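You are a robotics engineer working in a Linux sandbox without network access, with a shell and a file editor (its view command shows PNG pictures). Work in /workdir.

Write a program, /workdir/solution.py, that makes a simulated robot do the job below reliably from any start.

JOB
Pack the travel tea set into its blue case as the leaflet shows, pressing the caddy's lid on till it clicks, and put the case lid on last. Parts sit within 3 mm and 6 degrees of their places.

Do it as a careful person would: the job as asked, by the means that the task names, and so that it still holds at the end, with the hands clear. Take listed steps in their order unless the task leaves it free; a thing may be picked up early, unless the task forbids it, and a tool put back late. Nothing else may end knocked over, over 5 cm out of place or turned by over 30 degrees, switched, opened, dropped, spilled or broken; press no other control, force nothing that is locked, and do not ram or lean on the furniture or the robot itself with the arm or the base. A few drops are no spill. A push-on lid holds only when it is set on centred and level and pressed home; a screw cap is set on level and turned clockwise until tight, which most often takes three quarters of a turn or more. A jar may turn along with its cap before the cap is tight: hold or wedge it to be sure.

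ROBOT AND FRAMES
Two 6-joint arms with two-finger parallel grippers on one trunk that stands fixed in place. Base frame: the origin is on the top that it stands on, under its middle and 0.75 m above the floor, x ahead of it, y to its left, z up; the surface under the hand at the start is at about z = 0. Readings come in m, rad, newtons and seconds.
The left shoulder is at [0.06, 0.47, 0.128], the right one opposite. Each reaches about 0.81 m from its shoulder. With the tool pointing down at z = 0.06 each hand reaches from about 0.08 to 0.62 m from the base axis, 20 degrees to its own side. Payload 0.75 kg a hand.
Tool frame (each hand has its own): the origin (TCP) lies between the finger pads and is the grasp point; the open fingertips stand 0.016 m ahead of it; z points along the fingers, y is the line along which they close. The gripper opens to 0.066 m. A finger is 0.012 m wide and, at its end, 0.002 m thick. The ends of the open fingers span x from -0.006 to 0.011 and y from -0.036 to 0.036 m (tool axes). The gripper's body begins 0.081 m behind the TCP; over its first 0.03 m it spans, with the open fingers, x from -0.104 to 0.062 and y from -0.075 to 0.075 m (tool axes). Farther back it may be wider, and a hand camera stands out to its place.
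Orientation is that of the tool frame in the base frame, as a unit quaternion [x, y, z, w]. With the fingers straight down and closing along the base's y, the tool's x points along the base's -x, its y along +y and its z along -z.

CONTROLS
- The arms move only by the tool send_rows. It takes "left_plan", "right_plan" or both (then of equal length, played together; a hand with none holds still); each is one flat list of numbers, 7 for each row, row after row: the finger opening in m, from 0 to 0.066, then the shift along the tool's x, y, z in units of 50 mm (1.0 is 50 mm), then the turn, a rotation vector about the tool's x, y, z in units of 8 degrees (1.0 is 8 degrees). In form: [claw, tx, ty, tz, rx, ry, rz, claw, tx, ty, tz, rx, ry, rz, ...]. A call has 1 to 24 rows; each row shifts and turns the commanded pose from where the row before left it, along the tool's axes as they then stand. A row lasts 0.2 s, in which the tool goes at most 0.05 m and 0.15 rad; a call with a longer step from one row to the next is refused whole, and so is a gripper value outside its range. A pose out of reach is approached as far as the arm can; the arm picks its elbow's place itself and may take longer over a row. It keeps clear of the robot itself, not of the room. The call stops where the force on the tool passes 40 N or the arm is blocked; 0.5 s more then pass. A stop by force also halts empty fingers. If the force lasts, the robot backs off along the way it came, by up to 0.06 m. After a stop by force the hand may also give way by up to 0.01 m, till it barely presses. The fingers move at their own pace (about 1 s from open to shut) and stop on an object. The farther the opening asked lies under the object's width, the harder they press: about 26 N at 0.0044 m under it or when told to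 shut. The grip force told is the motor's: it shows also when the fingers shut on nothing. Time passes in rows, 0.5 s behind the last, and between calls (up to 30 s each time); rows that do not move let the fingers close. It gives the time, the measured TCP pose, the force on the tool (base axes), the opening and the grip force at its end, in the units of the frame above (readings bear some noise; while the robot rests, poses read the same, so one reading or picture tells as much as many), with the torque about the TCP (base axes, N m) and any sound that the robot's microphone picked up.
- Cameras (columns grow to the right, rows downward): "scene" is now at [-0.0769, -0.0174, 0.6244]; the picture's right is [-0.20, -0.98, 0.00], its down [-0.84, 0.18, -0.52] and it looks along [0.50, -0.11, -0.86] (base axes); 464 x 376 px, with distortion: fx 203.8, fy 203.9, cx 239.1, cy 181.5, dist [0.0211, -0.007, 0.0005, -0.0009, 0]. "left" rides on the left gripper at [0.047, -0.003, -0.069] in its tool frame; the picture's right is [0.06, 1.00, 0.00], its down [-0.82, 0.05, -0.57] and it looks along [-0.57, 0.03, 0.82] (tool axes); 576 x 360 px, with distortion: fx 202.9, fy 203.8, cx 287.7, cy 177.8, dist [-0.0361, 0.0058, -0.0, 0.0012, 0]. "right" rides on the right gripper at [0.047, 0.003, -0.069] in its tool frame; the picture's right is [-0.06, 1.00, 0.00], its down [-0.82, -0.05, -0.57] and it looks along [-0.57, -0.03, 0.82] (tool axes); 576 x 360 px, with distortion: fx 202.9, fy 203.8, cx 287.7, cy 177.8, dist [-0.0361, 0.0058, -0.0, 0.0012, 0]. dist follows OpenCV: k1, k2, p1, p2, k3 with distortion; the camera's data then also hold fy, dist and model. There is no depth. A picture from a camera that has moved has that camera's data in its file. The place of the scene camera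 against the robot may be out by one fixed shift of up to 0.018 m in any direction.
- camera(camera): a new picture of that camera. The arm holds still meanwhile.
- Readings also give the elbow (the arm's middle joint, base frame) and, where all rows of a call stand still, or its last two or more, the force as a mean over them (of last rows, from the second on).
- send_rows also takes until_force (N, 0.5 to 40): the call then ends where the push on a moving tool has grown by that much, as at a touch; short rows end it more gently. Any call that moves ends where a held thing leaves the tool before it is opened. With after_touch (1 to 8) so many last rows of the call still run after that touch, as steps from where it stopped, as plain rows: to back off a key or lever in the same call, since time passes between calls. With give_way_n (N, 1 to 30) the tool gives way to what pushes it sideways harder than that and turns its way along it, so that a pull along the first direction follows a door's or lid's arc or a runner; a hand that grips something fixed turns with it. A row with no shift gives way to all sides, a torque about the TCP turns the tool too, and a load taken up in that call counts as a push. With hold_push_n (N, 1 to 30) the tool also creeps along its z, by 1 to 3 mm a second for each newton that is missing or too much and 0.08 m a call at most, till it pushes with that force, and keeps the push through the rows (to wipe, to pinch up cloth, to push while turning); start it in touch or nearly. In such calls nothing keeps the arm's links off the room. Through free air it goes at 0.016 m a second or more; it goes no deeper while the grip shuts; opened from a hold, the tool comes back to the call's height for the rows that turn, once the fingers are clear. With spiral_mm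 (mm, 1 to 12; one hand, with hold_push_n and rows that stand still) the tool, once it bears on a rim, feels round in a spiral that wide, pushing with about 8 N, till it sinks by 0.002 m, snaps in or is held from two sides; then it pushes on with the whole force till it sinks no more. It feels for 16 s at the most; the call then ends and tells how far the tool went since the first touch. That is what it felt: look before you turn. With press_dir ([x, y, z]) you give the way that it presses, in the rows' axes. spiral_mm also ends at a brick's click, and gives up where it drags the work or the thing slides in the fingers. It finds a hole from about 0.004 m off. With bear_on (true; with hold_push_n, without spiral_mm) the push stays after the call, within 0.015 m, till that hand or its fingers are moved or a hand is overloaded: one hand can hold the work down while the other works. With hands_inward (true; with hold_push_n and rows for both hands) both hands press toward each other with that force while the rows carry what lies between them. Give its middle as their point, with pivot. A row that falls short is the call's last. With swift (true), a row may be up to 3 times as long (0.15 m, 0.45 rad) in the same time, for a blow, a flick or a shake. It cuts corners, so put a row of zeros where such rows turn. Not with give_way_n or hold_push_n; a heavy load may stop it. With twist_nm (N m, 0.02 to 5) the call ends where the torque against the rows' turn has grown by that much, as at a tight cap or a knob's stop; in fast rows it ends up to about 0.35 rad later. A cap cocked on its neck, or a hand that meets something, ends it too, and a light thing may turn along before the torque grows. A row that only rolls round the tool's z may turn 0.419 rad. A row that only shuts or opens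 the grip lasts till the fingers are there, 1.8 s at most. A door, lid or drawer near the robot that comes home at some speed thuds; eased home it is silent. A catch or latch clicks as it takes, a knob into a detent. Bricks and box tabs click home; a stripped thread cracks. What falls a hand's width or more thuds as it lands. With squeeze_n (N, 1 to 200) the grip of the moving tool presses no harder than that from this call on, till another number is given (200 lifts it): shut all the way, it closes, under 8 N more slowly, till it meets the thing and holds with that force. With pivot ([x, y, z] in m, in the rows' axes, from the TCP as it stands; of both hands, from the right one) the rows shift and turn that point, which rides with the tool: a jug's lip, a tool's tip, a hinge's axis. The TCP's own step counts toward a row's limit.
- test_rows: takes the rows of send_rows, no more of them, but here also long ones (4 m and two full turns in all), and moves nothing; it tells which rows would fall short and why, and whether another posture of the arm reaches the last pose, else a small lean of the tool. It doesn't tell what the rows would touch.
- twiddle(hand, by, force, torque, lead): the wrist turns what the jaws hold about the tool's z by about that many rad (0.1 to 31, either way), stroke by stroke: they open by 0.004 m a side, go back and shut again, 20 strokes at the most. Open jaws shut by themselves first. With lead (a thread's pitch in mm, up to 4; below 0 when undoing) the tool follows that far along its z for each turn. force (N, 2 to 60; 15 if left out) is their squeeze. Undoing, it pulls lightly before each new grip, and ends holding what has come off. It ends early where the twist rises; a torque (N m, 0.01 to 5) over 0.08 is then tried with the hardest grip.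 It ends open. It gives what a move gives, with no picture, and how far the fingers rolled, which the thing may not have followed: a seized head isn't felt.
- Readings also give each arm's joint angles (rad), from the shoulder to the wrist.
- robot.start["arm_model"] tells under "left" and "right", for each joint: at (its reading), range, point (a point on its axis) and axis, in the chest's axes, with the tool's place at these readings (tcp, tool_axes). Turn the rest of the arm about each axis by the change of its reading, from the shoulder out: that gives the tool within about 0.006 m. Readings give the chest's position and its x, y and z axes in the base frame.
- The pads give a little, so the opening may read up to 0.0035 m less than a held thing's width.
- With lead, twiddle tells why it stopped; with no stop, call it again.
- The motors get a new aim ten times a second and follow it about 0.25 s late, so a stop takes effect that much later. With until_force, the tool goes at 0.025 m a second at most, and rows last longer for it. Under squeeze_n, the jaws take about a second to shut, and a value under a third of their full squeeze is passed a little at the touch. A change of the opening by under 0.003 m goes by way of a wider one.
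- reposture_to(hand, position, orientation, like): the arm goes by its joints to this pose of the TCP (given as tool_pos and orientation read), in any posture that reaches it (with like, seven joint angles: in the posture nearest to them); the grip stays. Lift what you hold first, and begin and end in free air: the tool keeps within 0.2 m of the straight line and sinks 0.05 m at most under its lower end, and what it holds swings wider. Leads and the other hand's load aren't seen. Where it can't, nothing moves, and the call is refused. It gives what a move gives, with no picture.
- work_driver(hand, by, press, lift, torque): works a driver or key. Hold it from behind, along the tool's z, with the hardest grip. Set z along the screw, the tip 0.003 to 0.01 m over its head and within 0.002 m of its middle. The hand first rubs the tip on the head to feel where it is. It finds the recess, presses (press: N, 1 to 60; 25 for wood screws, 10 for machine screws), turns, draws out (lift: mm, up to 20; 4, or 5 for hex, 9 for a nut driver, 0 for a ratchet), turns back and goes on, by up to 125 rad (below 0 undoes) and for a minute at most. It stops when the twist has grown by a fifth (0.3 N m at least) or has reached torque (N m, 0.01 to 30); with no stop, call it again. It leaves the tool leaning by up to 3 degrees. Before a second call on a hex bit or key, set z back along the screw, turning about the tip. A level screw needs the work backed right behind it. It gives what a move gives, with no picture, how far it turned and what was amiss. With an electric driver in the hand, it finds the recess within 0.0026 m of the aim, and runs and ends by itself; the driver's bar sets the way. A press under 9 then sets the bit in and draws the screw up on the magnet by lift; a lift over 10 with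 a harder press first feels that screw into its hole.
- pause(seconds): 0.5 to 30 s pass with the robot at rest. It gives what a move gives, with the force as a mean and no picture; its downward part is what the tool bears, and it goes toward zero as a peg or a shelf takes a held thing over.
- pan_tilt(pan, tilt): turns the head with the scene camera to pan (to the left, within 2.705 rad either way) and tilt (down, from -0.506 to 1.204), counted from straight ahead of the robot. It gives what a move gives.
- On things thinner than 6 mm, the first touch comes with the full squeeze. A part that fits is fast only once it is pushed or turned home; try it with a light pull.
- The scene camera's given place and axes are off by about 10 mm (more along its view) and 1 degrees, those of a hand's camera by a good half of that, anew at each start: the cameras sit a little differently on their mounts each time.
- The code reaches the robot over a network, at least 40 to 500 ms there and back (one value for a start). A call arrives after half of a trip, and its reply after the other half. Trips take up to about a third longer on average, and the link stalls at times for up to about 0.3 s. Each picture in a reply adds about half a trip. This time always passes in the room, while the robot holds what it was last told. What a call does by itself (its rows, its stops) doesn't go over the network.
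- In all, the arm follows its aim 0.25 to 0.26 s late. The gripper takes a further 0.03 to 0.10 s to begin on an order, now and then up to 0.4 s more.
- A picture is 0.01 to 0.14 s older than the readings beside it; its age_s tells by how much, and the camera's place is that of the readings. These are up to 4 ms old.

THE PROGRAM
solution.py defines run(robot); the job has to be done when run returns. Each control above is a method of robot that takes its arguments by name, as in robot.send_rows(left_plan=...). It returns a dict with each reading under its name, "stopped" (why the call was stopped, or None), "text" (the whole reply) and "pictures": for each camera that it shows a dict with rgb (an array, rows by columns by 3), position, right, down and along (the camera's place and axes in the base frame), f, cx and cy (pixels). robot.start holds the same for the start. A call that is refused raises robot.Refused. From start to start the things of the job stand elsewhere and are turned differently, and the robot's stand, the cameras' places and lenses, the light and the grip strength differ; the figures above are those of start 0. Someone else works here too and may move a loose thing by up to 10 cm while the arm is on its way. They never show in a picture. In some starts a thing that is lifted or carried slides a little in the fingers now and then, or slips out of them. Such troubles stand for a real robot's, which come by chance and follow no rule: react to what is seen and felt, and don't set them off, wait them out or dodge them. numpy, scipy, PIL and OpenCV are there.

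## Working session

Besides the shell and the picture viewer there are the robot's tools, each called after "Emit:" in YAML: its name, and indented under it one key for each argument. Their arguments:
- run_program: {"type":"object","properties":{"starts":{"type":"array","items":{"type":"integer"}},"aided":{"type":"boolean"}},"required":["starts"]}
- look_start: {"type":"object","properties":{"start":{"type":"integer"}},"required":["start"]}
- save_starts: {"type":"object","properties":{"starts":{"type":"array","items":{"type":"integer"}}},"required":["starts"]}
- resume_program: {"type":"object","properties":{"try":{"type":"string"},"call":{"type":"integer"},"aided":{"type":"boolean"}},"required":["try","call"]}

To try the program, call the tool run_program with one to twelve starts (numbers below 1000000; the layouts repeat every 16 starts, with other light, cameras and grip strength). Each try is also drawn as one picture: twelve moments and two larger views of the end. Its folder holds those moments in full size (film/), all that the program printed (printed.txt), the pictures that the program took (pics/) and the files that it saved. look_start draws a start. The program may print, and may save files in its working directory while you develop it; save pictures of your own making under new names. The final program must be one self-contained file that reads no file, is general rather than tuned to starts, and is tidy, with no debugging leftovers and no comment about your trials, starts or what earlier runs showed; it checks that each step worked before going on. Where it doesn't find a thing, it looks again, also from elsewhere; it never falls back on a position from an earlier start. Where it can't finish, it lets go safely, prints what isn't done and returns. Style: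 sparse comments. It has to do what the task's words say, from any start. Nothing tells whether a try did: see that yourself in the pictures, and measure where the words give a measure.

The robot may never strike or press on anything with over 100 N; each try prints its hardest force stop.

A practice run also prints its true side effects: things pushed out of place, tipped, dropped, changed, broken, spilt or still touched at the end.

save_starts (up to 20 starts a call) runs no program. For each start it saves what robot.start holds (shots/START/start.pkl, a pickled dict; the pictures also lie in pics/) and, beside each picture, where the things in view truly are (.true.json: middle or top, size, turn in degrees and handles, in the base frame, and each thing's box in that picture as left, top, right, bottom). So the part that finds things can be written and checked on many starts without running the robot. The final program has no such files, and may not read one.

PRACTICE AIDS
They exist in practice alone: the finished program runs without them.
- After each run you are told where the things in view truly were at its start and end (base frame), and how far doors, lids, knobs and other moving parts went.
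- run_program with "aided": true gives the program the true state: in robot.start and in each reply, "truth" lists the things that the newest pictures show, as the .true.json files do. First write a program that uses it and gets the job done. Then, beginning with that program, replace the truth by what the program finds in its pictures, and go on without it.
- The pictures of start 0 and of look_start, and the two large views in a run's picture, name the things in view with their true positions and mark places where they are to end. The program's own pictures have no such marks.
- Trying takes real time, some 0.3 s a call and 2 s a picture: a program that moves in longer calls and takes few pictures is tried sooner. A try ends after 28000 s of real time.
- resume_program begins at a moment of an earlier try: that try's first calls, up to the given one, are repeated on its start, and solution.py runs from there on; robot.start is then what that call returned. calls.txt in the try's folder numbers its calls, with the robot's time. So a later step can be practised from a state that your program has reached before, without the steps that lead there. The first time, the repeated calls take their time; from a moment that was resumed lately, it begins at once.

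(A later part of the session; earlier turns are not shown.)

```bash
cd /workdir && cat src/70_task.py
```

```text
# ---------------------------------------------------------------- the job

# x, y, z, yaw and pitch of the tool for pictures that cover each arm's side of the table
SURVEY = {"right": [(0.32, -0.09, 0.24, 50, -5), (0.17, -0.08, 0.27, 10, -15), (0.28, -0.36, 0.3, 0, -15), (0.35, -0.23, 0.29, 80, -15)],
          "left": [(0.36, 0.33, 0.27, 0, -15), (0.17, 0.27, 0.27, -10, -15), (0.13, 0.08, 0.27, -80, -15), (0.31, 0.14, 0.25, -45, -10)]}
ROUND_THE_CASE = [(55, 5, 0), (130, 0, -15), (-20, 10, 15)]
STEADY = (2 * MM, 2 * MM, 2 * MM, 0.012, 0.012, 0.02)
NEARBY = (3 * MM, 3 * MM, 3 * MM, 0.07, 0.07, 0.07)
LEVEL = (3 * MM, 3 * MM, 3 * MM, 0.004, 0.004, 0.07)
CLOSE, WIDE = (5, 3, 2, 1.5, 1.5), (12, 8, 5, 3, 2, 1.5, 1.5)
CERTAIN = 10 * DEG
SEATED = 5.2 * MM
LID_HOVER = 22 * MM  # lower down, the case lid's rim can't be told from the case's in a picture
TRIES = 14
# where each attempt at a slot aims, in shares of the play along the tool's x and y
NUDGES = np.array([(0, 0, 0), (0, 0, 0), (0.6, 0, 0), (-0.6, 0, 0), (0, 0.6, 0), (0, -0.6, 0)])


def refined(thing, views, others):
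    """The thing, turned anew where these views show its spout or label well."""
    turned = thing if lying(thing) else oriented(thing, views, others)
    return turned if turned.doubt < CERTAIN else thing


def measure(guesses, view, others, spread=NEARBY):
    """The best fit to one picture from these guesses; one far from the first guess has to be clearly better."""
    fits = [fit(guess, [view], others, spread, reaches, play=0.01) for guess in guesses for reaches in (CLOSE, WIDE)]
    return max(fits, key=lambda thing: thing.score - 0.1 * ramp(norm(thing.hull - guesses[0].hull, axis=1).max(), 0, 9 * MM))


class Packer:
    def __init__(self, robot):
        self.arms = [Arm(robot, "right"), Arm(robot, "left")]
        self.table = Table(self.arms)
        self.active, self.watcher = self.arms[0], None
        self.lid_rest = None
        self.case_lost, self.hunts = False, 0

    def other(self, arm):
        return self.arms[1 - self.arms.index(arm)]

    def clicked(self):
        return any(arm.clicked for arm in self.arms)

    def nearest(self, point):
        return min(self.arms, key=lambda arm: norm(arm.shoulder - point))

    # ---- moving and looking

    def in_the_way(self, arm):
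        other = self.other(arm)
        return self.table.obstacles() + [part.at(other.pose @ part.pose) for part in [other.load, *HAND_RODS] if part]

    def go(self, arm, target):
        for _ in range(3):
            obstacles = self.in_the_way(arm)
            low = arm.load and arm.load.shape is not CASE_LID and low_route(arm, target, obstacles, self.table.board)
            DBG.say('  low', *([len(low), np.array([(w @ arm.load.pose).p[2] for w in low]).round(3) * 1000] if low else [None])) if arm.load else 0 #dbg
            if arm.move(*(low or route(arm, target, obstacles)), step=0.03 if arm.load else 0.035):
                return
            if arm.reply["stopped"]:
                break
        raise Trouble(f"the {arm.name} arm was held up on its way")

    def park(self, arm):
        target = tool_pose((0.22, -0.4 * arm.side, 0.28), 0.4 * arm.side)
        if norm(arm.pose.p - target.p) > 0.03 and not arm.load and arm is not self.watcher:
            self.go(arm, target)

    def travel(self, arm, target):
        self.park(self.other(arm))
        self.active = arm
        self.go(arm, target)

    def look_from(self, arm, poses, count=None):
        """Pictures from those of these poses that the arm can get to."""
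        views = []
        self.park(self.other(arm))
        for pose in map(arm.eased, poses):
            if len(views) != count and arm.reaches(pose, -MM) and gaps(pose(hand_points(FULL_OPEN)), self.in_the_way(arm)).min() > 0.022:
                try:
                    self.travel(arm, pose)
                except Trouble as trouble:
                    print(trouble)
                views.append(arm.look())
        return views

    def look_round(self, arm, point, distance, angles, count=None, high=0.4):
        return self.look_from(arm, [vantage(arm, point, distance, yaw * arm.side, pitch, roll * arm.side, high)
                                    for yaw, pitch, roll in np.array(angles) * DEG], count)

    def survey(self, arm, shift=0.0):
        return self.look_from(arm, [tool_pose((x - shift, y, z + shift), yaw * DEG + 12 * shift * arm.side, pitch * DEG)
                                    for x, y, z, yaw, pitch in SURVEY[arm.name]])

    # ---- finding things

    def explore(self):
        table, views = self.table, []
        for arm in self.arms:
            guess = table.case and table.case.pose
            for shift in (0.0, 0.04, 0.02):
                views += self.survey(arm, shift)
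                guess = guess or first_sight_of_case(views)
                if guess:
                    break
            else:
                raise Trouble("the case is not to be seen")
            table.set_case(calibrate_on(views, guess))
            table.loose = search([CASE_LID], views, [table.case], table.places()[::5])
            views += self.look_round(arm, table.case.pose.p, 0.21, ROUND_THE_CASE)
        table.set_case(calibrate_on(views, table.case.pose))
        x, y, _ = table.case.pose.p
        table.board = find_flat(Thing(BOARD, upright(x, y, BOARD_TOP)), views, table.screens())
        table.fixed.append(find_flat(Thing(LEAFLET, Pose((x + 0.2, y, 0.138), rot_y(-60 * DEG))), views, table.screens()))
        places = table.places()
        table.discover(ORDER[:-1], views, places[places[:, 2] == 0])
        DBG.world(self) #dbg

    def hunt_case(self):
        self.case_lost = False
        for arm in self.arms:
            views = self.look_round(arm, self.table.case.pose.p, 0.32, ROUND_THE_CASE, 2)
            case = find_flat(self.table.case, views, self.table.screens(self.table.case), 32)
            if case.score > 0.33:
                return self.table.set_case(case.pose)
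        raise Trouble("the case is not to be found")

    def hunt(self, shape):
        """Looks for a lost part: first in the case and about the hand that lost it, then all over."""
        table, arm, near = self.table, self.active, self.active.pose.p * [1, 1, 0]
        turn, self.hunts = 25 * (self.hunts % 3), self.hunts + 1
        views = self.look_round(arm, near, 0.42 if shape is CASE_LID else 0.28, [(yaw - turn, -10, 0) for yaw in (20, 100, -50)])
        for attempt in range(3):
            for slot in table.slots(shape) if shape is not CASE_LID else ():
                part = Thing(shape, table.case.pose @ slot)
                for view in best_views(part, views, table.screens(), 1):
                    if colour_match(part, [view], table.screens())[0] > 0.5 and self.inspect(part, view, 0.4):
                        return
            if table.discover([shape], views, table.places(near, 0.8 if attempt else 0.16, dropped=True)):
                return
            if attempt < 2:
                views += self.survey(self.other(arm), 0.04 * attempt) + self.survey(arm, 0.04 * attempt)
        if not any(thing.shape is shape for thing in table.loose):
            raise Trouble(f"the {shape.name} is not to be found")

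    def look_at_part(self, part, views):
        """Measures a loose part anew and gives by how much its turn changed. If it has moved, it is looked for nearby."""
        table, others = self.table, self.table.screens(part)
        seen = fit(part, views, others, (4 * MM, 4 * MM, 3 * MM, 0.1, 0.1, 0.1))
        seen.score = min(seen.score, fit(seen, views[-1:], others, STEADY, CLOSE[2:]).score + 0.12)
        if not lying(part) and judge(seen, views[-1:], others).score < 0.42 and part.shape is not CASE_LID:
            afresh = max(identify(part.shape, part.pose(2 * part.shape.middle) * [1, 1, 0], views[-1:], others),
                         identify_fallen(part.shape, part.middle, views[-1:], others), key=lambda thing: thing.score)
            if afresh.score > seen.score + 0.05:
                seen = spun(afresh, part.pose.yaw - afresh.pose.yaw)
                seen.doubt = part.doubt
        DBG.seen(views[-1].arm, 'look', part, seen, views[-1], others) #dbg
        if seen.score < SURE + 0.03 or norm(seen.middle - part.middle) > 8 * MM:
            table.loose.remove(part)
            table.discover([part.shape], views[-1:], table.places(part.middle, 0.13))
            raise Trouble(f"the {part.shape.name} is not where it was")
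        seen = table.levelled(refined(seen, views, others))
        turn = norm(seen.pose.minus(part.pose)[3:])
        part.pose, part.doubt = seen.pose, seen.doubt
        return turn

    def study(self, part):
        """Looks closely from several sides till it is plain how the part lies, or where its spout or label is."""
        table, arm, views = self.table, self.nearest(part.middle), []
        if lying(part):
            views = self.look_round(arm, part.middle, 0.22, [(yaw, 20, 0) for yaw in (0, 120, -120, 60, 180, -60)], 3)
            table.loose.remove(part)
            if not table.discover([part.shape], views, table.places(part.middle, 0.06, dropped=True)):
                raise Trouble(f"the {part.shape.name} is not where it was")
            part = table.loose[-1]
        for turn in (180, 60, 300):
            if part.doubt < CERTAIN or lying(part):
                break
            sides = [tool_pose(part.middle + rise * UP, part.pose.yaw + (turn + off) * DEG) for rise in (0.1, 0.15) for off in (0, 30, -30)]
            views += self.look_from(arm, sides, 1)
            if views:
                self.look_at_part(part, views)
        return part

    def sight_case(self, view, others):
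        """The case's pose as this picture has it."""
        case, others = self.table.case, others + self.table.screens(self.table.case)
        seen = fit(case, [view], others, STEADY, CLOSE, play=0.01)
        if seen.score < 0.4:
            again = measure([case], view, others, (8 * MM, 8 * MM, 2 * MM, 0.012, 0.012, 0.06))
            seen = again if again.score > seen.score + 0.05 else seen
        DBG.seen(view.arm, 'case', case, seen, view, others) #dbg
        if seen.score < 0.22:
            self.case_lost = True
            raise Trouble("the case is not where it was")
        if norm(seen.pose(CASE.hull) - case.hull, axis=1).max() > 4 * MM:
            self.table.set_case(seen.pose)
        return seen.pose

    # ---- picking up

    def pick(self, arm, part, grip):
        shape, views = part.shape, []
        self.travel(arm, (part.pose @ grip).shifted(APPROACH * way_in(part, part.pose @ grip)))
        for _ in range(2):
            views.append(arm.look())
            if self.look_at_part(part, views) > 15 * DEG:
                raise Trouble(f"the {shape.name} is turned otherwise than it seemed")
            target = part.pose @ grip
            way = way_in(part, target)
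            if len(views) == 1:
                arm.move(target.shifted((overlap(part, target) + 0.014) * way), step=0.015)
        arm.opening = wide_opening(shape)
        arm.settle(target.shifted((overlap(part, target) + 6 * MM) * way), 1.5 * MM)
        if arm.descend(target, way, 4 * MM) > 5.5 * MM:
            raise Trouble(f"the fingers met something on the way to the {shape.name}")
        arm.settle(target, 1.5 * MM, 3)
        arm.set_opening(0)
        DBG.say('  grasp error', arm.pose.minus(target)[:3] * 1000, 'width', arm.width * 1000, arm.reply[arm.name + '_grip_force']) #dbg
        if not 0.7 * HANDLING[shape].width - 2 * MM < arm.width < HANDLING[shape].width + 4 * MM:
            raise Trouble(f"the fingers did not close on the {shape.name}")
        load = part.at(arm.pose.inv() @ part.pose)
        load.pose.p[1] -= load.pose(HANDLING[shape].contact * UP)[1]
        self.table.loose.remove(part)
        if shape is CASE_LID and not self.table.at_case(part):
            self.lid_rest = self.lid_rest or part.pose
        arm.take(load)
        arm.move(arm.pose.raised(0.02), step=6 * MM)
        self.check_load(arm.look())

    def check_load(self, view):
        """Measures how the part sits in the fingers."""
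        load = view.arm.load
        held = load.at(view.tool @ load.pose)
        seen = measure([held], view, ())
        if seen.score < 0.45 or norm(seen.middle - held.middle) > 3 * MM:
            seen = measure([seen, *slides(held, view.tool, (-12, 0, 12))], view, ())
        if seen.score < 0.33:
            seen = measure([seen, *slides(held, view.tool, (-55, -40, -25, 25, 40, 55))], view, ())
        seen = refined(seen, [view], ())
        DBG.seen(view.arm, 'hand', held, seen, view, ()) #dbg
        if seen.score < 0.2:
            return held
        load.pose = view.tool.inv() @ seen.pose
        return seen

    # ---- setting down

    def let_go(self, arm):
        """Opens the fingers and lifts them clear. Gives the part as it was left."""
        part = arm.load.at(arm.pose @ arm.load.pose)
        arm.load = None
        arm.set_opening(slack_opening(part.shape))
        arm.move(arm.pose.raised(max(overlap(part, arm.pose), 0.012) + 0.012), step=6 * MM)
        arm.opening = FULL_OPEN
        arm.move(arm.pose.raised(0.025))
        return part

    def put_down(self, arm, goal):
        self.travel(arm, goal.raised(0.02) @ arm.load.pose.inv())
        self.check_load(arm.look())
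        target = goal @ arm.load.pose.inv()
        arm.settle(target.raised(8 * MM), 2 * MM)
        arm.descend(target.raised(-4 * MM), UP, 4 * MM, 4 * MM)
        self.table.loose.append(self.table.levelled(self.let_go(arm)))

    def put_back(self, arm):
        """Gets rid of the load: on a free spot if it can, else on what is right below the hand."""
        rests = self.table.rests_for_load(arm)[:8:3] if arm.load.shape is not CASE_LID else [self.lid_rest]
        for rest in filter(None, rests):
            try:
                return self.put_down(arm, rest)
            except Trouble as trouble:
                print(trouble)
                if not arm.load:
                    return
        arm.descend(arm.pose.raised(-arm.pose(arm.load.hull)[:, 2].min() - 4 * MM), UP)
        self.table.loose.append(self.table.levelled(self.let_go(arm)))

    def post_watcher(self, arm):
        """The case lid hides the case from the hand that holds it, so the other hand looks in from low beside it."""
        angles = [(yaw, pitch, 0) for pitch in (48, 40) for yaw in (42, 36, 50, 30)]
        views = self.look_round(arm, self.table.case.pose.p, 0.32, angles, 1, 0.32)
        if not views:
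            raise Trouble("the case can't be watched")
        self.table.set_case(self.sight_case(views[0], []))
        self.watcher = arm

    def aim(self, arm, goal):
        """The tool's pose that has its load at the goal."""
        view = arm.look()
        seen = self.check_load(view)
        if self.watcher:
            view = self.watcher.look()
            before, seen = seen, measure([seen], view, [self.table.case], STEADY)
            if seen.score < 0.3:
                seen = measure([seen, *slides(seen, arm.pose, (-16, -8, 0, 8, 16))], view, [self.table.case])
            DBG.seen(view.arm, 'watch', before, seen, view, [self.table.case]) #dbg
            if seen.score < 0.16:
                raise Trouble("the case lid is not seen to hang right")
        target = self.sight_case(view, [seen]) @ goal @ seen.pose.inv() @ arm.pose
        clear = gaps(target(hand_points(arm.width)), self.table.obstacles()).min()
        eased = arm.eased(target)
        if clear < -2.5 * MM or not arm.reaches(eased) or eased.axis @ target.axis < np.cos(3.5 * DEG) or target.axis[2] > -0.7:
            raise Trouble(f"the {seen.shape.name} has shifted too far in the fingers")
        return target

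    def insert(self, arm, goal):
        shape = arm.load.shape
        entry, play = HANDLING[shape].entry, HANDLING[shape].play
        hover = entry + (LID_HOVER if shape is CASE_LID else HOVER)
        self.travel(arm, (self.table.case.pose @ goal).raised(entry + clearance(shape)) @ arm.load.pose.inv())
        if shape is CASE_LID:
            target = self.aim(arm, goal)
            arm.settle(target.raised(entry + clearance(shape) - 5 * MM), 2 * MM)
            if arm.descend(target.raised(hover), UP, 4 * MM) > 5.5 * MM:
                raise Trouble("the case lid caught on something")
        if shape is CADDY_LID:
            arm.clicked = self.other(arm).clicked = False
        for attempt, nudge in enumerate(NUDGES):
            for height in (hover - 4 * MM, entry + 8 * MM):
                target = self.aim(arm, goal) @ Pose(nudge * play)
                target = DBG.spoil(target, shape, attempt) #dbg
                arm.settle(target.raised(height), play / 2)
                DBG.say('  hover error', arm.pose.minus(target.raised(height)) * [1000, 1000, 1000, 57, 57, 57]) #dbg
            seat = target.raised(-3 * MM)
            left = arm.descend(seat, UP, 4.5 * MM, 3.6 * MM) - 3 * MM
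            DBG.say('  left', left * 1000) #dbg
            if shape is CASE_LID and left > SEATED and attempt > 0:
                arm.feel_for_hole()
                left = (arm.pose.p - target.p)[2]
                DBG.say('  spiral', arm.pose.minus(target)[:3] * 1000, arm.force) #dbg
            if 3 * MM < left < entry - 9 * MM:
                left = arm.descend(seat, UP) - 3 * MM
            if shape is CADDY_LID and left < entry - 3.5 * MM:
                arm.press(24 * MM)
                return self.let_go(arm)
            if left < SEATED:
                return self.let_go(arm)
            arm.move(target.raised(hover), step=5 * MM)
        raise Trouble(f"the {shape.name} does not go in")

    def press_home(self, arm, lid):
        """Presses on the middle of the caddy's lid with the shut fingertips."""
        touch = tool_pose(lid.pose(CADDY_LID.height * UP), np.arctan2(-arm.pose.R[1, 0], -arm.pose.R[0, 0])) @ Pose((-PAD, 0, -TIP))
        self.travel(arm, touch.raised(0.03))
        arm.set_opening(0)
        arm.settle(touch.raised(8 * MM), 1.5 * MM)
        arm.descend(touch, UP, 4 * MM)
        arm.press(36 * MM)
        arm.move(touch.raised(0.04), step=8 * MM)
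        arm.set_opening(FULL_OPEN)

    def locate(self, part, view):
        """Measures a part at the case against it. Gives the part, the case's pose and how far the part is off the nearest slot."""
        table, shape = self.table, part.shape
        slot = min(table.slots(shape), key=lambda s: norm((table.case.pose @ s).p - part.pose.p))
        seated = part.at(upright(*(table.case.pose @ slot).p, part.pose.yaw))
        seen = measure([part, seated], view, table.screens())
        level = measure([seated, seen.at(stood_up(seen))], view, table.screens(), LEVEL)
        DBG.say('  level', level.score, level.support / max(seen.support, 1)) #dbg
        seen = refined(level if level.support > 0.75 * seen.support else seen, [view], table.screens())
        DBG.seen(view.arm, 'set', part, seen, view, table.screens()) #dbg
        case = self.sight_case(view, [seen])
        table.set_case(case)
        return seen.at(case.inv() @ seen.pose), slot

    def inspect(self, part, view, sure=0.3):
        """Looks whether the part sits in one of its slots; if so it counts as packed."""
        table, shape = self.table, part.shape
        local, slot = self.locate(part, view)
        part.pose, part.doubt = table.case.pose @ local.pose, local.doubt
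        offset = local.middle - slot(shape.middle)
        turn = abs(wrap(local.pose.yaw - slot.yaw)) if shape in (TEAPOT, CADDY) else 0
        DBG.say('  seated', offset * 1000, local.pose.tilt / DEG, turn / DEG) #dbg
        if shape is CADDY_LID:
            if not self.clicked() and local.score > sure and norm(offset[:2]) < 3 * MM and offset[2] < 8 * MM and local.pose.tilt < 9 * DEG:
                self.press_home(view.arm, part)
            seated = self.clicked() and norm(offset[:2]) < 8 * MM
        else:
            down = -7 * MM < offset[2] < max(2.5 * MM, HANDLING[shape].entry / 6) and local.pose.tilt < 5.5 * DEG
            seated = local.score > sure and norm(offset[:2]) < 4 * MM and down and turn < 4 * DEG
        if seated:
            table.packed.append(part.at(upright(*local.pose(2 * shape.middle)[:2], slot.p[2], local.pose.yaw)))
            table.set_case(table.case.pose)
        return seated

    def audit(self):
        """Looks the topmost packed parts over; one that is not seen in its place has to be done again."""
        table = self.table
        doubtful = [part for part in table.packed if part.shape in (TEAPOT_LID, CUP, CADDY_LID)]
        for angles in ROUND_THE_CASE:
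            for view in self.look_round(self.active, table.case.pose.p, 0.24, [angles]) if doubtful else ():
                placed = pieces([table.case.at(self.sight_case(view, []))])
                for part, there in zip(table.packed, placed[1:]):
                    if part in doubtful:
                        others = [thing for thing in placed if thing is not there]
                        seen = fit(there, [view], others, STEADY, (2, 1.5, 1.5), play=0.01)
                        DBG.say('  audit', part.shape.name, seen.score, colour_match(there, [view], others)[0], (seen.middle - there.middle) * 1000) #dbg
                        if seen.score > 0.2 and colour_match(there, [view], others)[0] > 0.5 and norm(seen.middle - there.middle) < 3.5 * MM:
                            doubtful.remove(part)
        if doubtful:
            table.packed.remove(doubtful[0])
            table.set_case(table.case.pose)
            raise Trouble(f"the {doubtful[0].shape.name} is no longer seen in its place")

    # ---- the steps

    def recover(self):
        """Puts back what is held and brings the open hands up."""
        self.watcher = None
        for arm in self.arms:
            arm.relax()
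            if arm.load:
                self.put_back(arm)
            if arm.opening < arm.width - 2 * MM:
                arm.set_opening(arm.width + 0.01)
            if arm.opening < FULL_OPEN:
                arm.move(arm.pose.raised(0.06), step=0.01)
                arm.set_opening(FULL_OPEN)

    def pack(self, shape):
        table = self.table
        if self.case_lost:
            self.hunt_case()
        if shape in table.missing():
            self.hunt(shape)
        if not any(thing.shape is shape for thing in table.loose):
            return
        part = self.study(table.choose(shape))
        aside = self.lid_rest if shape is CASE_LID and table.at_case(part) else None
        closing = shape is CASE_LID and not aside
        if closing:
            self.audit()
        plan = table.plan(part, aside)
        DBG.plan(table, part, plan) #dbg
        arm = plan.arm
        arm.tried += [part.pose @ plan.grip] + ([table.case.pose @ plan.goal @ plan.grip] if plan.direct else [])
        if closing:
            self.post_watcher(self.other(arm))
        self.pick(arm, part, plan.grip)
        if not plan.direct:
            return self.put_down(arm, plan.goal)
        part = self.insert(arm, plan.goal)
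        if not self.inspect(part, (self.watcher or arm).look()):
            table.loose.append(table.levelled(part))
            raise Trouble(f"the {shape.name} does not sit right")
        for arm in self.arms:
            arm.tried = []

    def work(self):
        tries = {}
        while self.table.to_do():
            shape, left = self.table.to_do()[0], len(self.table.to_do())
            tries[left] = tries.get(left, 0) + 1
            if tries[left] > TRIES:
                return
            try:
                self.recover()
                DBG.checkpoint(self) #dbg
                self.pack(shape)
            except Trouble as trouble:
                print(trouble)

    def finish(self):
        for _ in range(3):
            try:
                self.recover()
                for arm in (self.active, self.other(self.active)):
                    self.park(arm)
                return
            except Trouble as trouble:
                print(trouble)


def run(robot):
    packer = Packer(robot)
    try:
        packer.explore()
        packer.work()
    except Trouble as trouble:
        print(trouble)
    packer.finish()
    left = [shape.name for shape in packer.table.to_do()]
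    print("Not packed: " + ", ".join(left) if left else "The tea set is packed.")
```

```bash
cd /workdir && cat src/10_geom.py src/20_arm.py
```

```text
"""Packs the travel tea set: teapot, strainer, teapot lid, four cups, caddy, caddy lid, case lid.

Each arm is calibrated against the case with its own camera. Parts are located by fitting their
known shapes to picture edges, measured again in the fingers, and checked once they are set down.
"""
import heapq
import re
from collections import namedtuple
from functools import cache, cached_property
from itertools import permutations, product

import cv2
import numpy as np
from scipy.ndimage import maximum_filter1d
from scipy.optimize import least_squares
from scipy.spatial.transform import Rotation

MM = 0.001
DEG = np.pi / 180
UP = np.array([0.0, 0.0, 1.0])
DOWN = np.diag([-1.0, 1.0, -1.0])
norm = np.linalg.norm


class Trouble(Exception):
    """A step did not work; it may be tried again."""


def rot(vector):
    return cv2.Rodrigues(np.asarray(vector, float))[0]


def rotvec(matrix):
    return Rotation.from_matrix(matrix).as_rotvec()


def rot_y(a):
    c, s = np.cos(a), np.sin(a)
    return np.array([[c, 0, s], [0, 1, 0], [-s, 0, c]])


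def rot_z(a):
    c, s = np.cos(a), np.sin(a)
    return np.array([[c, -s, 0], [s, c, 0], [0, 0, 1]])


def wrap(a, period=2 * np.pi):
    return (a + period / 2) % period - period / 2


def unit(v):
    return v / np.maximum(norm(v, axis=-1, keepdims=True), 1e-12)


def lean(axis):
    """Rotation vector that takes the vertical to this axis."""
    return unit(np.array([-axis[1], axis[0], 0.0])) * np.arccos(np.clip(axis[2], -1, 1))


class Pose:
    def __init__(self, p=(0, 0, 0), R=np.eye(3)):
        self.p, self.R = np.array(p, float), np.array(R, float)

    def __matmul__(self, other):
        return Pose(self.p + self.R @ other.p, self.R @ other.R)

    def __call__(self, points):
        return np.asarray(points) @ self.R.T + self.p

    def inv(self):
        return Pose(-self.R.T @ self.p, self.R.T)

    def shifted(self, by):
        return Pose(self.p + by, self.R)

    def raised(self, dz):
        return self.shifted(dz * UP)

    def nudged(self, x):
        return Pose(self.p + x[:3], rot(x[3:6]) @ self.R)

    def minus(self, other):
        return np.r_[self.p - other.p, rotvec(self.R @ other.R.T)]

    @property
    def axis(self):
        return self.R[:, 2]

    @property
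    def tilt(self):
        return np.arccos(np.clip(self.R[2, 2], -1, 1))

    @property
    def yaw(self):
        level = rot(-lean(self.axis)) @ self.R
        return np.arctan2(level[1, 0], level[0, 0])


def upright(x, y, z, yaw=0.0):
    return Pose((x, y, z), rot_z(yaw))


def tool_pose(p, yaw, pitch=0.0, roll=0.0):
    """Fingers down, the camera looking toward yaw; pitch swings the fingers that way."""
    return Pose(p, rot_z(yaw) @ rot([roll, 0, 0]) @ rot_y(-pitch) @ DOWN)


class View:
    """One picture of a hand camera, with the joint readings that it was taken at."""

    def __init__(self, picture, arm, q):
        self.rgb = np.asarray(picture["rgb"])
        self.f = np.array([picture["f"], picture.get("fy", picture["f"])])
        self.centre = np.array([picture["cx"], picture["cy"]])
        self.dist = np.array(picture.get("dist", np.zeros(5)), float)
        self.size = np.array(self.rgb.shape[1::-1])
        self.arm, self.q = arm, q
        self.place()
        self.hidden = arm.finger_mask(self)
        self.light = cv2.GaussianBlur(((self.rgb.astype(np.float32) + 10) / 100) ** 2.2, (0, 0), 0.6)
        self.grain = 0.03 + 2.5 * np.median(steepness(self.light[:, :-1], self.light[:, 1:])[1][~self.hidden[:, 1:]])

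    def place(self):
        self.tool = self.arm.true_tool(self.q)
        self.pose = self.tool @ self.arm.true_mount()

    def tints(self):
        """Red and blue against green, in logarithms."""
        level = np.log(cv2.GaussianBlur(self.rgb.astype(np.float32), (0, 0), 0.7) + 6)
        return level[..., ::2] - level[..., 1:2]

    @cached_property
    def colours(self):
        """For each of the set's colours, how well each pixel matches it (0 to 255)."""
        red, blue = np.moveaxis(self.tints() - self.arm.beige.astype(np.float32), -1, 0)
        green, glare = -red - blue / 2, ramp(self.rgb.min(2).astype(np.float32), 200, 240)
        maps = {"mint": ramp(green, 0.04, 0.13) * ramp(blue, -0.02, 0.06) * ramp(blue, 0.36, 0.27),
                "tea": ramp(green, 0.08, 0.16) * ramp(np.abs(blue + 0.02), 0.15, 0.08),
                "red": ramp(red + np.minimum(blue, 0) / 3, 0.12, 0.25),
                "gold": np.maximum(ramp(blue, -0.3, -0.5) * ramp(red, 0.5, 0.35), 0.7 * glare),
                "steel": ramp(np.abs(blue - 0.22), 0.18, 0.1) * ramp(np.abs(green + 0.03), 0.13, 0.06),
                "blue": ramp(blue, 0.33, 0.42),
                "dark": ramp(blue, 0.2, 0.3),
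                "tan": ramp(red, 0.03, 0.09) * ramp(np.abs(blue + 0.07), 0.16, 0.08),
                "paper": ramp(np.hypot(red + 0.07, blue - 0.22), 0.14, 0.07) * ramp(self.light[..., 1], 0.6, 1.0),
                "beige": ramp(np.hypot(red, blue), 0.16, 0.08)}
        maps.update({"not " + colour: 1 - maps[colour] for colour in ("mint", "blue", "paper", "beige")})
        return {colour: (255 * match).astype(np.uint8) for colour, match in maps.items()}

    def colour_at(self, points, colour):
        return sample(self.colours[colour], self.project(points)) / 255

    @cached_property
    def edge_map(self):
        """Edge clarity times (cos, sin) of twice the normal's angle."""
        scale = 4 * (2 * self.light.mean(2, keepdims=True)) ** 0.75
        gx, gy = cv2.Sobel(self.light, -1, 1, 0) / scale, cv2.Sobel(self.light, -1, 0, 1) / scale
        xx, yy, xy = (gx * gx).sum(2), (gy * gy).sum(2), (gx * gy).sum(2)
        return cv2.GaussianBlur(np.dstack([xx - yy, 2 * xy]) / (xx + yy + np.float32(4 * self.grain) ** 2)[..., None], (0, 0), 0.8)

    def project(self, points):
        v = (points - self.pose.p) @ self.pose.R
        z = np.maximum(v[..., 2], 1e-3)
        x, y = v[..., 0] / z, v[..., 1] / z
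        r2 = np.minimum(x * x + y * y, 4.0)
        k1, k2, p1, p2, k3 = self.dist
        scale = 1 + r2 * (k1 + r2 * (k2 + r2 * k3))
        u = x * scale + 2 * p1 * x * y + p2 * (r2 + 2 * x * x)
        w = y * scale + p1 * (r2 + 2 * y * y) + 2 * p2 * x * y
        return np.stack([u, w], -1) * self.f + self.centre

    def shows(self, uv):
        inside = np.all((uv > 2) & (uv < self.size - 3), axis=-1)
        x, y = np.moveaxis(np.clip(uv, 0, self.size - 1).astype(int), -1, 0)
        return inside & ~self.hidden[y, x]


def ramp(x, zero, one):
    return np.clip((x - zero) / (one - zero), 0, 1)


def steepness(a, b):
    """The step in light between two samples, plain and weighed against their brightness."""
    step = norm(a - b, axis=-1)
    return step, step / (a + b).mean(-1) ** 0.75


def sample(image, uv):
    flat = np.clip(uv, -1e4, 1e4).astype(np.float32).reshape(-1, uv.shape[-2], 2)
    out = np.concatenate([cv2.remap(image, flat[i:i + 30000], None, cv2.INTER_LINEAR, borderMode=cv2.BORDER_REPLICATE)
                          for i in range(0, len(flat), 30000)])
    return out.reshape(uv.shape[:-1] + image.shape[2:])


# ---------------------------------------------------------------- arms

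FULL_OPEN = 0.066
TIP, PAD = 0.017, 0.0025  # the fingertips' middle along the tool's z and x
UPPER_ARM, FOREARM, HAND = np.array([0.06, 0.0, 0.3]), 0.3, 0.1996
REACH = 0.598
STICTION = np.array([4.4, 13.0, 6.5, 2.0, 0.6, 5.5]) * 1e-3
LASTING = 0.2  # the share of a free joint's lag that the next move has to take back
# joint offsets, camera shift and turn on the hand, shift and turn of the arm's foot
CALIBRATION_SPREAD = np.repeat([0.015, 0.04, 0.007, 0.012, 0.004, 0.01], 3)
# finger outline: height over the TCP, half width, thickness
FINGER = np.array([[-17, 5.5, 2], [-6, 9, 7], [5, 13, 12], [25, 20, 21], [50, 28, 27], [78, 22, 27]]) * MM


class Arm:
    def __init__(self, robot, name):
        self.robot, self.name = robot, name
        self.side = 1 if name == "right" else -1
        model = robot.start["arm_model"][name]
        self.shoulder = np.array(model["point"][1]) + robot.start["chest position"]
        self.limits = np.delete(model["range"], 2, axis=0)
        self.calibration = np.zeros(18)
        self.beige = np.array([0.04, -0.21])
        self.slack, self.lag = np.zeros(6), np.zeros(6)
        self.load, self.load_width = None, 0.0
        self.clicked = False
        self.tried = []
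        self.take_in(robot.start)
        self.opening = FULL_OPEN if self.width > FULL_OPEN - 2 * MM else self.width
        self.mount = self.forward(self.q).inv() @ self.given_pose(robot.start["pictures"][name])

    def forward(self, q):
        upper = rot_z(self.side * q[0]) @ rot_y(q[1])
        fore = upper @ rot_y(q[2])
        R = fore @ rot_z(self.side * q[3]) @ rot_y(q[4]) @ rot_z(self.side * q[5])
        return Pose(self.shoulder + upper @ UPPER_ARM + FOREARM * fore[:, 2] + HAND * R[:, 2], R)

    def inverse(self, pose):
        w = pose.p - HAND * pose.axis - self.shoulder
        upper, crank = norm(UPPER_ARM), np.arctan2(UPPER_ARM[0], UPPER_ARM[2])
        bend = np.arccos(np.clip((w @ w - upper ** 2 - FOREARM ** 2) / (2 * upper * FOREARM), -1, 1))
        azimuth = np.arctan2(w[1], w[0])
        rise = np.arctan2(np.hypot(*w[:2]), w[2]) - np.arctan2(FOREARM * np.sin(bend), upper + FOREARM * np.cos(bend))
        M = (rot_z(azimuth) @ rot_y(rise + bend)).T @ pose.R
        return np.array([self.side * azimuth, rise - crank, bend + crank, self.side * np.arctan2(M[1, 2], M[0, 2]),
                         np.arccos(np.clip(M[2, 2], -1, 1)), self.side * np.arctan2(M[2, 1], -M[2, 0])])

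    def foot(self, c):
        R = rot(c[15:18])
        return Pose(self.shoulder - R @ self.shoulder + c[12:15], R)

    def true_tool(self, q, c=None):
        c = self.calibration if c is None else c
        return self.foot(c) @ self.forward(q + c[:6])

    def true_mount(self, c=None):
        return self.mount.nudged((self.calibration if c is None else c)[6:12])

    def joints_for(self, pose):
        return self.inverse(self.foot(self.calibration).inv() @ pose) - self.calibration[:6]

    def stretch(self, pose):
        return norm(pose.p - HAND * pose.axis - self.shoulder)

    def reaches(self, pose, spare=0.0):
        if not 0.2 < self.stretch(pose) < REACH - spare:
            return False
        q = self.joints_for(pose)
        within = np.all((q > self.limits[:, 0] + 0.08 + 10 * spare) & (q < self.limits[:, 1] - 0.08 - 10 * spare))
        return bool(within and q[4] > 0.35 and abs(q[3]) < 1.5)

    def eased(self, pose):
        """The pose, leaned away from the shoulder as far as it takes to bring it into reach."""
        step = rot(DEG * unit(np.cross(-pose.axis, self.shoulder - pose.p)))
        for _ in range(45):
            if self.stretch(pose) < REACH:
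                break
            pose = Pose(pose.p, step @ pose.R)
        return pose

    @property
    def pose(self):
        return self.true_tool(self.q)

    def take_in(self, reply):
        self.reply = reply
        joints = np.delete(reply[self.name + "_joint angles"], 2)
        self.q = self.inverse(Pose(reply[self.name + "_tool_pos"], self.forward(joints).R))
        self.width = reply[self.name + "_grip_width"]
        self.force = np.array(reply.get(self.name + "_mean force", reply[self.name + "_force"])) #dbg
        self.listen(reply)

    def listen(self, reply):
        for sound in re.findall(r"snap|click|pop", " ".join(re.findall(r"heard:.*", reply.get("text", "")))):
            self.clicked = sound != "pop"

    @staticmethod
    def given_pose(picture):
        u, _, vt = np.linalg.svd(np.array([picture["right"], picture["down"], picture["along"]], float).T)
        return Pose(picture["position"], u @ vt)

    def look(self):
        reply = self.robot.camera(camera=self.name)
        self.listen(reply)
        DBG.reply(reply) #dbg
        return self.view_of(reply["pictures"][self.name])

    def view_of(self, picture):
        view = View(picture, self, self.inverse(self.given_pose(picture) @ self.mount.inv()))
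        DBG.view(view, picture) #dbg
        return view

    def finger_mask(self, view):
        mask = np.zeros(view.rgb.shape[:2], np.uint8)
        for side in (-1, 1):
            rings = [[(x, side * (self.width / 2 + y), -h) for x in (PAD - w, PAD + w) for y in (0, t)] for h, w, t in FINGER[:5]]
            uv = view.project(view.tool(np.array(rings)))
            for a, b in zip(uv[:-1], uv[1:]):
                cv2.fillConvexPoly(mask, cv2.convexHull(np.clip(np.r_[a, b], -3000, 3000).astype(np.int32)), 1)
        return cv2.dilate(mask, np.ones((9, 9), np.uint8)) > 0

    def send(self, rows, **options):
        try:
            reply = self.robot.send_rows(**{self.name + "_plan": [float(v) for row in rows for v in row]}, **options)
        except self.robot.Refused as refusal:
            raise Trouble(f"the {self.name} arm refused a move: {refusal}")
        self.take_in(reply)
        DBG.sent(self, rows, options) #dbg
        if reply["stopped"] or "short by" in reply["text"]:
            self.slack, self.lag = np.zeros(6), np.zeros(6)
        if self.load and self.width < self.load_width - 5 * MM:
            name, self.load = self.load.shape.name, None
            raise Trouble(f"the {name} slipped out of the fingers")
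        return reply

    def take(self, load):
        self.load, self.load_width = load, self.width

    def hold_still(self, rows, **options):
        return self.send([[self.opening, 0, 0, 0, 0, 0, 0]] * rows, **options)

    def set_opening(self, opening):
        self.opening = float(np.clip(opening, 0, FULL_OPEN))
        self.hold_still(2)

    def line(self, start, end, step):
        """Poses on a straight line; the wrist rolls the way that its limits allow."""
        def split(pose):
            tilt = lean(-pose.axis)
            level = rot(-tilt) @ pose.R @ DOWN
            w = pose.p - HAND * pose.axis - self.shoulder
            azimuth = np.arctan2(w[1], w[0])
            return np.r_[pose.p, tilt, azimuth + wrap(np.arctan2(level[1, 0], level[0, 0]) - azimuth)]
        a, b = split(start), split(end)
        count = int(max(norm(b[:3] - a[:3]) / step, norm(b[3:] - a[3:]) / 0.12)) + 1
        return [Pose(s[:3], rot(s[3:6]) @ rot_z(s[6]) @ DOWN) for s in np.linspace(a, b, count + 1)[1:]]

    def move(self, *targets, step=0.035, touching=False):
        """Follows straight lines, leading each joint by its stiction. Tells whether the move ran to its end."""
        path = [self.pose]
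        for target in targets:
            path += self.line(path[-1], target, step)
        path = [self.eased(pose) for pose in path[1:]]
        if not self.reaches(path[-1], -3 * MM):
            raise Trouble(f"the {self.name} arm can't reach {path[-1].p.round(3)}")
        joints = [self.joints_for(pose) for pose in path]
        return all(self.follow(joints[first:first + 20], touching) for first in range(0, len(joints), 20))

    def follow(self, joints, touching=False):
        """In touch, what a joint lags beyond its stiction is a push, which the next move takes back."""
        rows, slack, anchor, last = [], self.slack, self.q, self.forward(self.q)
        for q in joints:
            moved = np.abs(q - anchor) > 0.7e-3
            slack, anchor = np.where(moved, np.sign(q - anchor) * STICTION, slack), np.where(moved, q, anchor)
            aim = self.forward(q + slack - self.slack - self.lag)
            step = last.inv() @ aim
            parts = int(max(norm(step.p) / 0.049, norm(rotvec(step.R)) / 0.148)) + 1
            rows += [[self.opening, *(step.p / 0.05 / parts), *(rotvec(step.R) / (8 * DEG) / parts)]] * parts
            last = aim
        for first in range(0, len(rows), 24):
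            reply = self.send(rows[first:first + 24])
            if reply["stopped"] or "short by" in reply["text"]:
                return False
        DBG.calls[-1].update(goal=joints[-1], lead=slack - self.slack - self.lag, slack0=self.slack, touching=touching) #dbg
        self.slack, self.lag = slack, (joints[-1] - self.q) * (1 if touching else LASTING)
        return True

    def relax(self):
        if norm(self.forward(self.q + self.lag).p - self.forward(self.q).p) > 2 * MM:
            self.follow([self.q])

    def settle(self, target, tolerance, tries=4):
        """Corrects till the fingertips, or the foot of the load, are that near their place sideways."""
        points = self.load.pose(self.load.shape.foot) if self.load else np.array([(PAD, y, TIP) for y in (-0.033, 0.033)])
        for _ in range(tries):
            error = self.pose(points) - target(points)
            if norm(error[:, :2], axis=1).max() < tolerance and np.abs(error[:, 2]).max() < 2.5 * MM or not self.move(target):
                break

    def descend(self, target, way, free=0.0, stage=8 * MM):
        """Goes against the way to the target; after the free stretch in stages, so as to press only lightly on what it meets.

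        Gives how much is left to go.
        """
        if free:
            self.move(target.shifted(max((self.pose.p - target.p) @ way - free, 0) * way), step=3 * MM)
            DBG.say('   free', self.pose.minus(target)[:3] * 1000, self.force) #dbg
        left = planned = (self.pose.p - target.p) @ way
        while min(planned, left) > MM:
            planned = min(planned, left) * (1 - 1 / np.ceil(min(planned, left) / stage))
            moved = self.move(target.shifted(planned * way), step=3 * MM, touching=True)
            left = (self.pose.p - target.p) @ way
            DBG.say('   down', planned * 1000, self.pose.minus(target)[:3] * 1000, self.force) #dbg
            if not moved or left > planned + 2.3 * MM + stage / 4:
                break
            if left < planned + 1.5 * MM:
                self.lag *= LASTING
        self.relax()
        return left

    def press(self, depth):
        """Presses down harder and harder, till there is a click or the aim lies that deep."""
        start = self.pose
        for by in np.arange(6 * MM, depth + MM, 6 * MM):
            if self.clicked or not self.move(start.raised(-by), step=3 * MM, touching=True):
                break
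            DBG.say('   press', by * 1000, self.pose.minus(start)[:3] * 1000, self.force) #dbg
        self.relax()

    def feel_for_hole(self):
        self.hold_still(10, hold_push_n=8, spiral_mm=3, press_dir=[float(v) for v in -UP @ self.pose.R])
```

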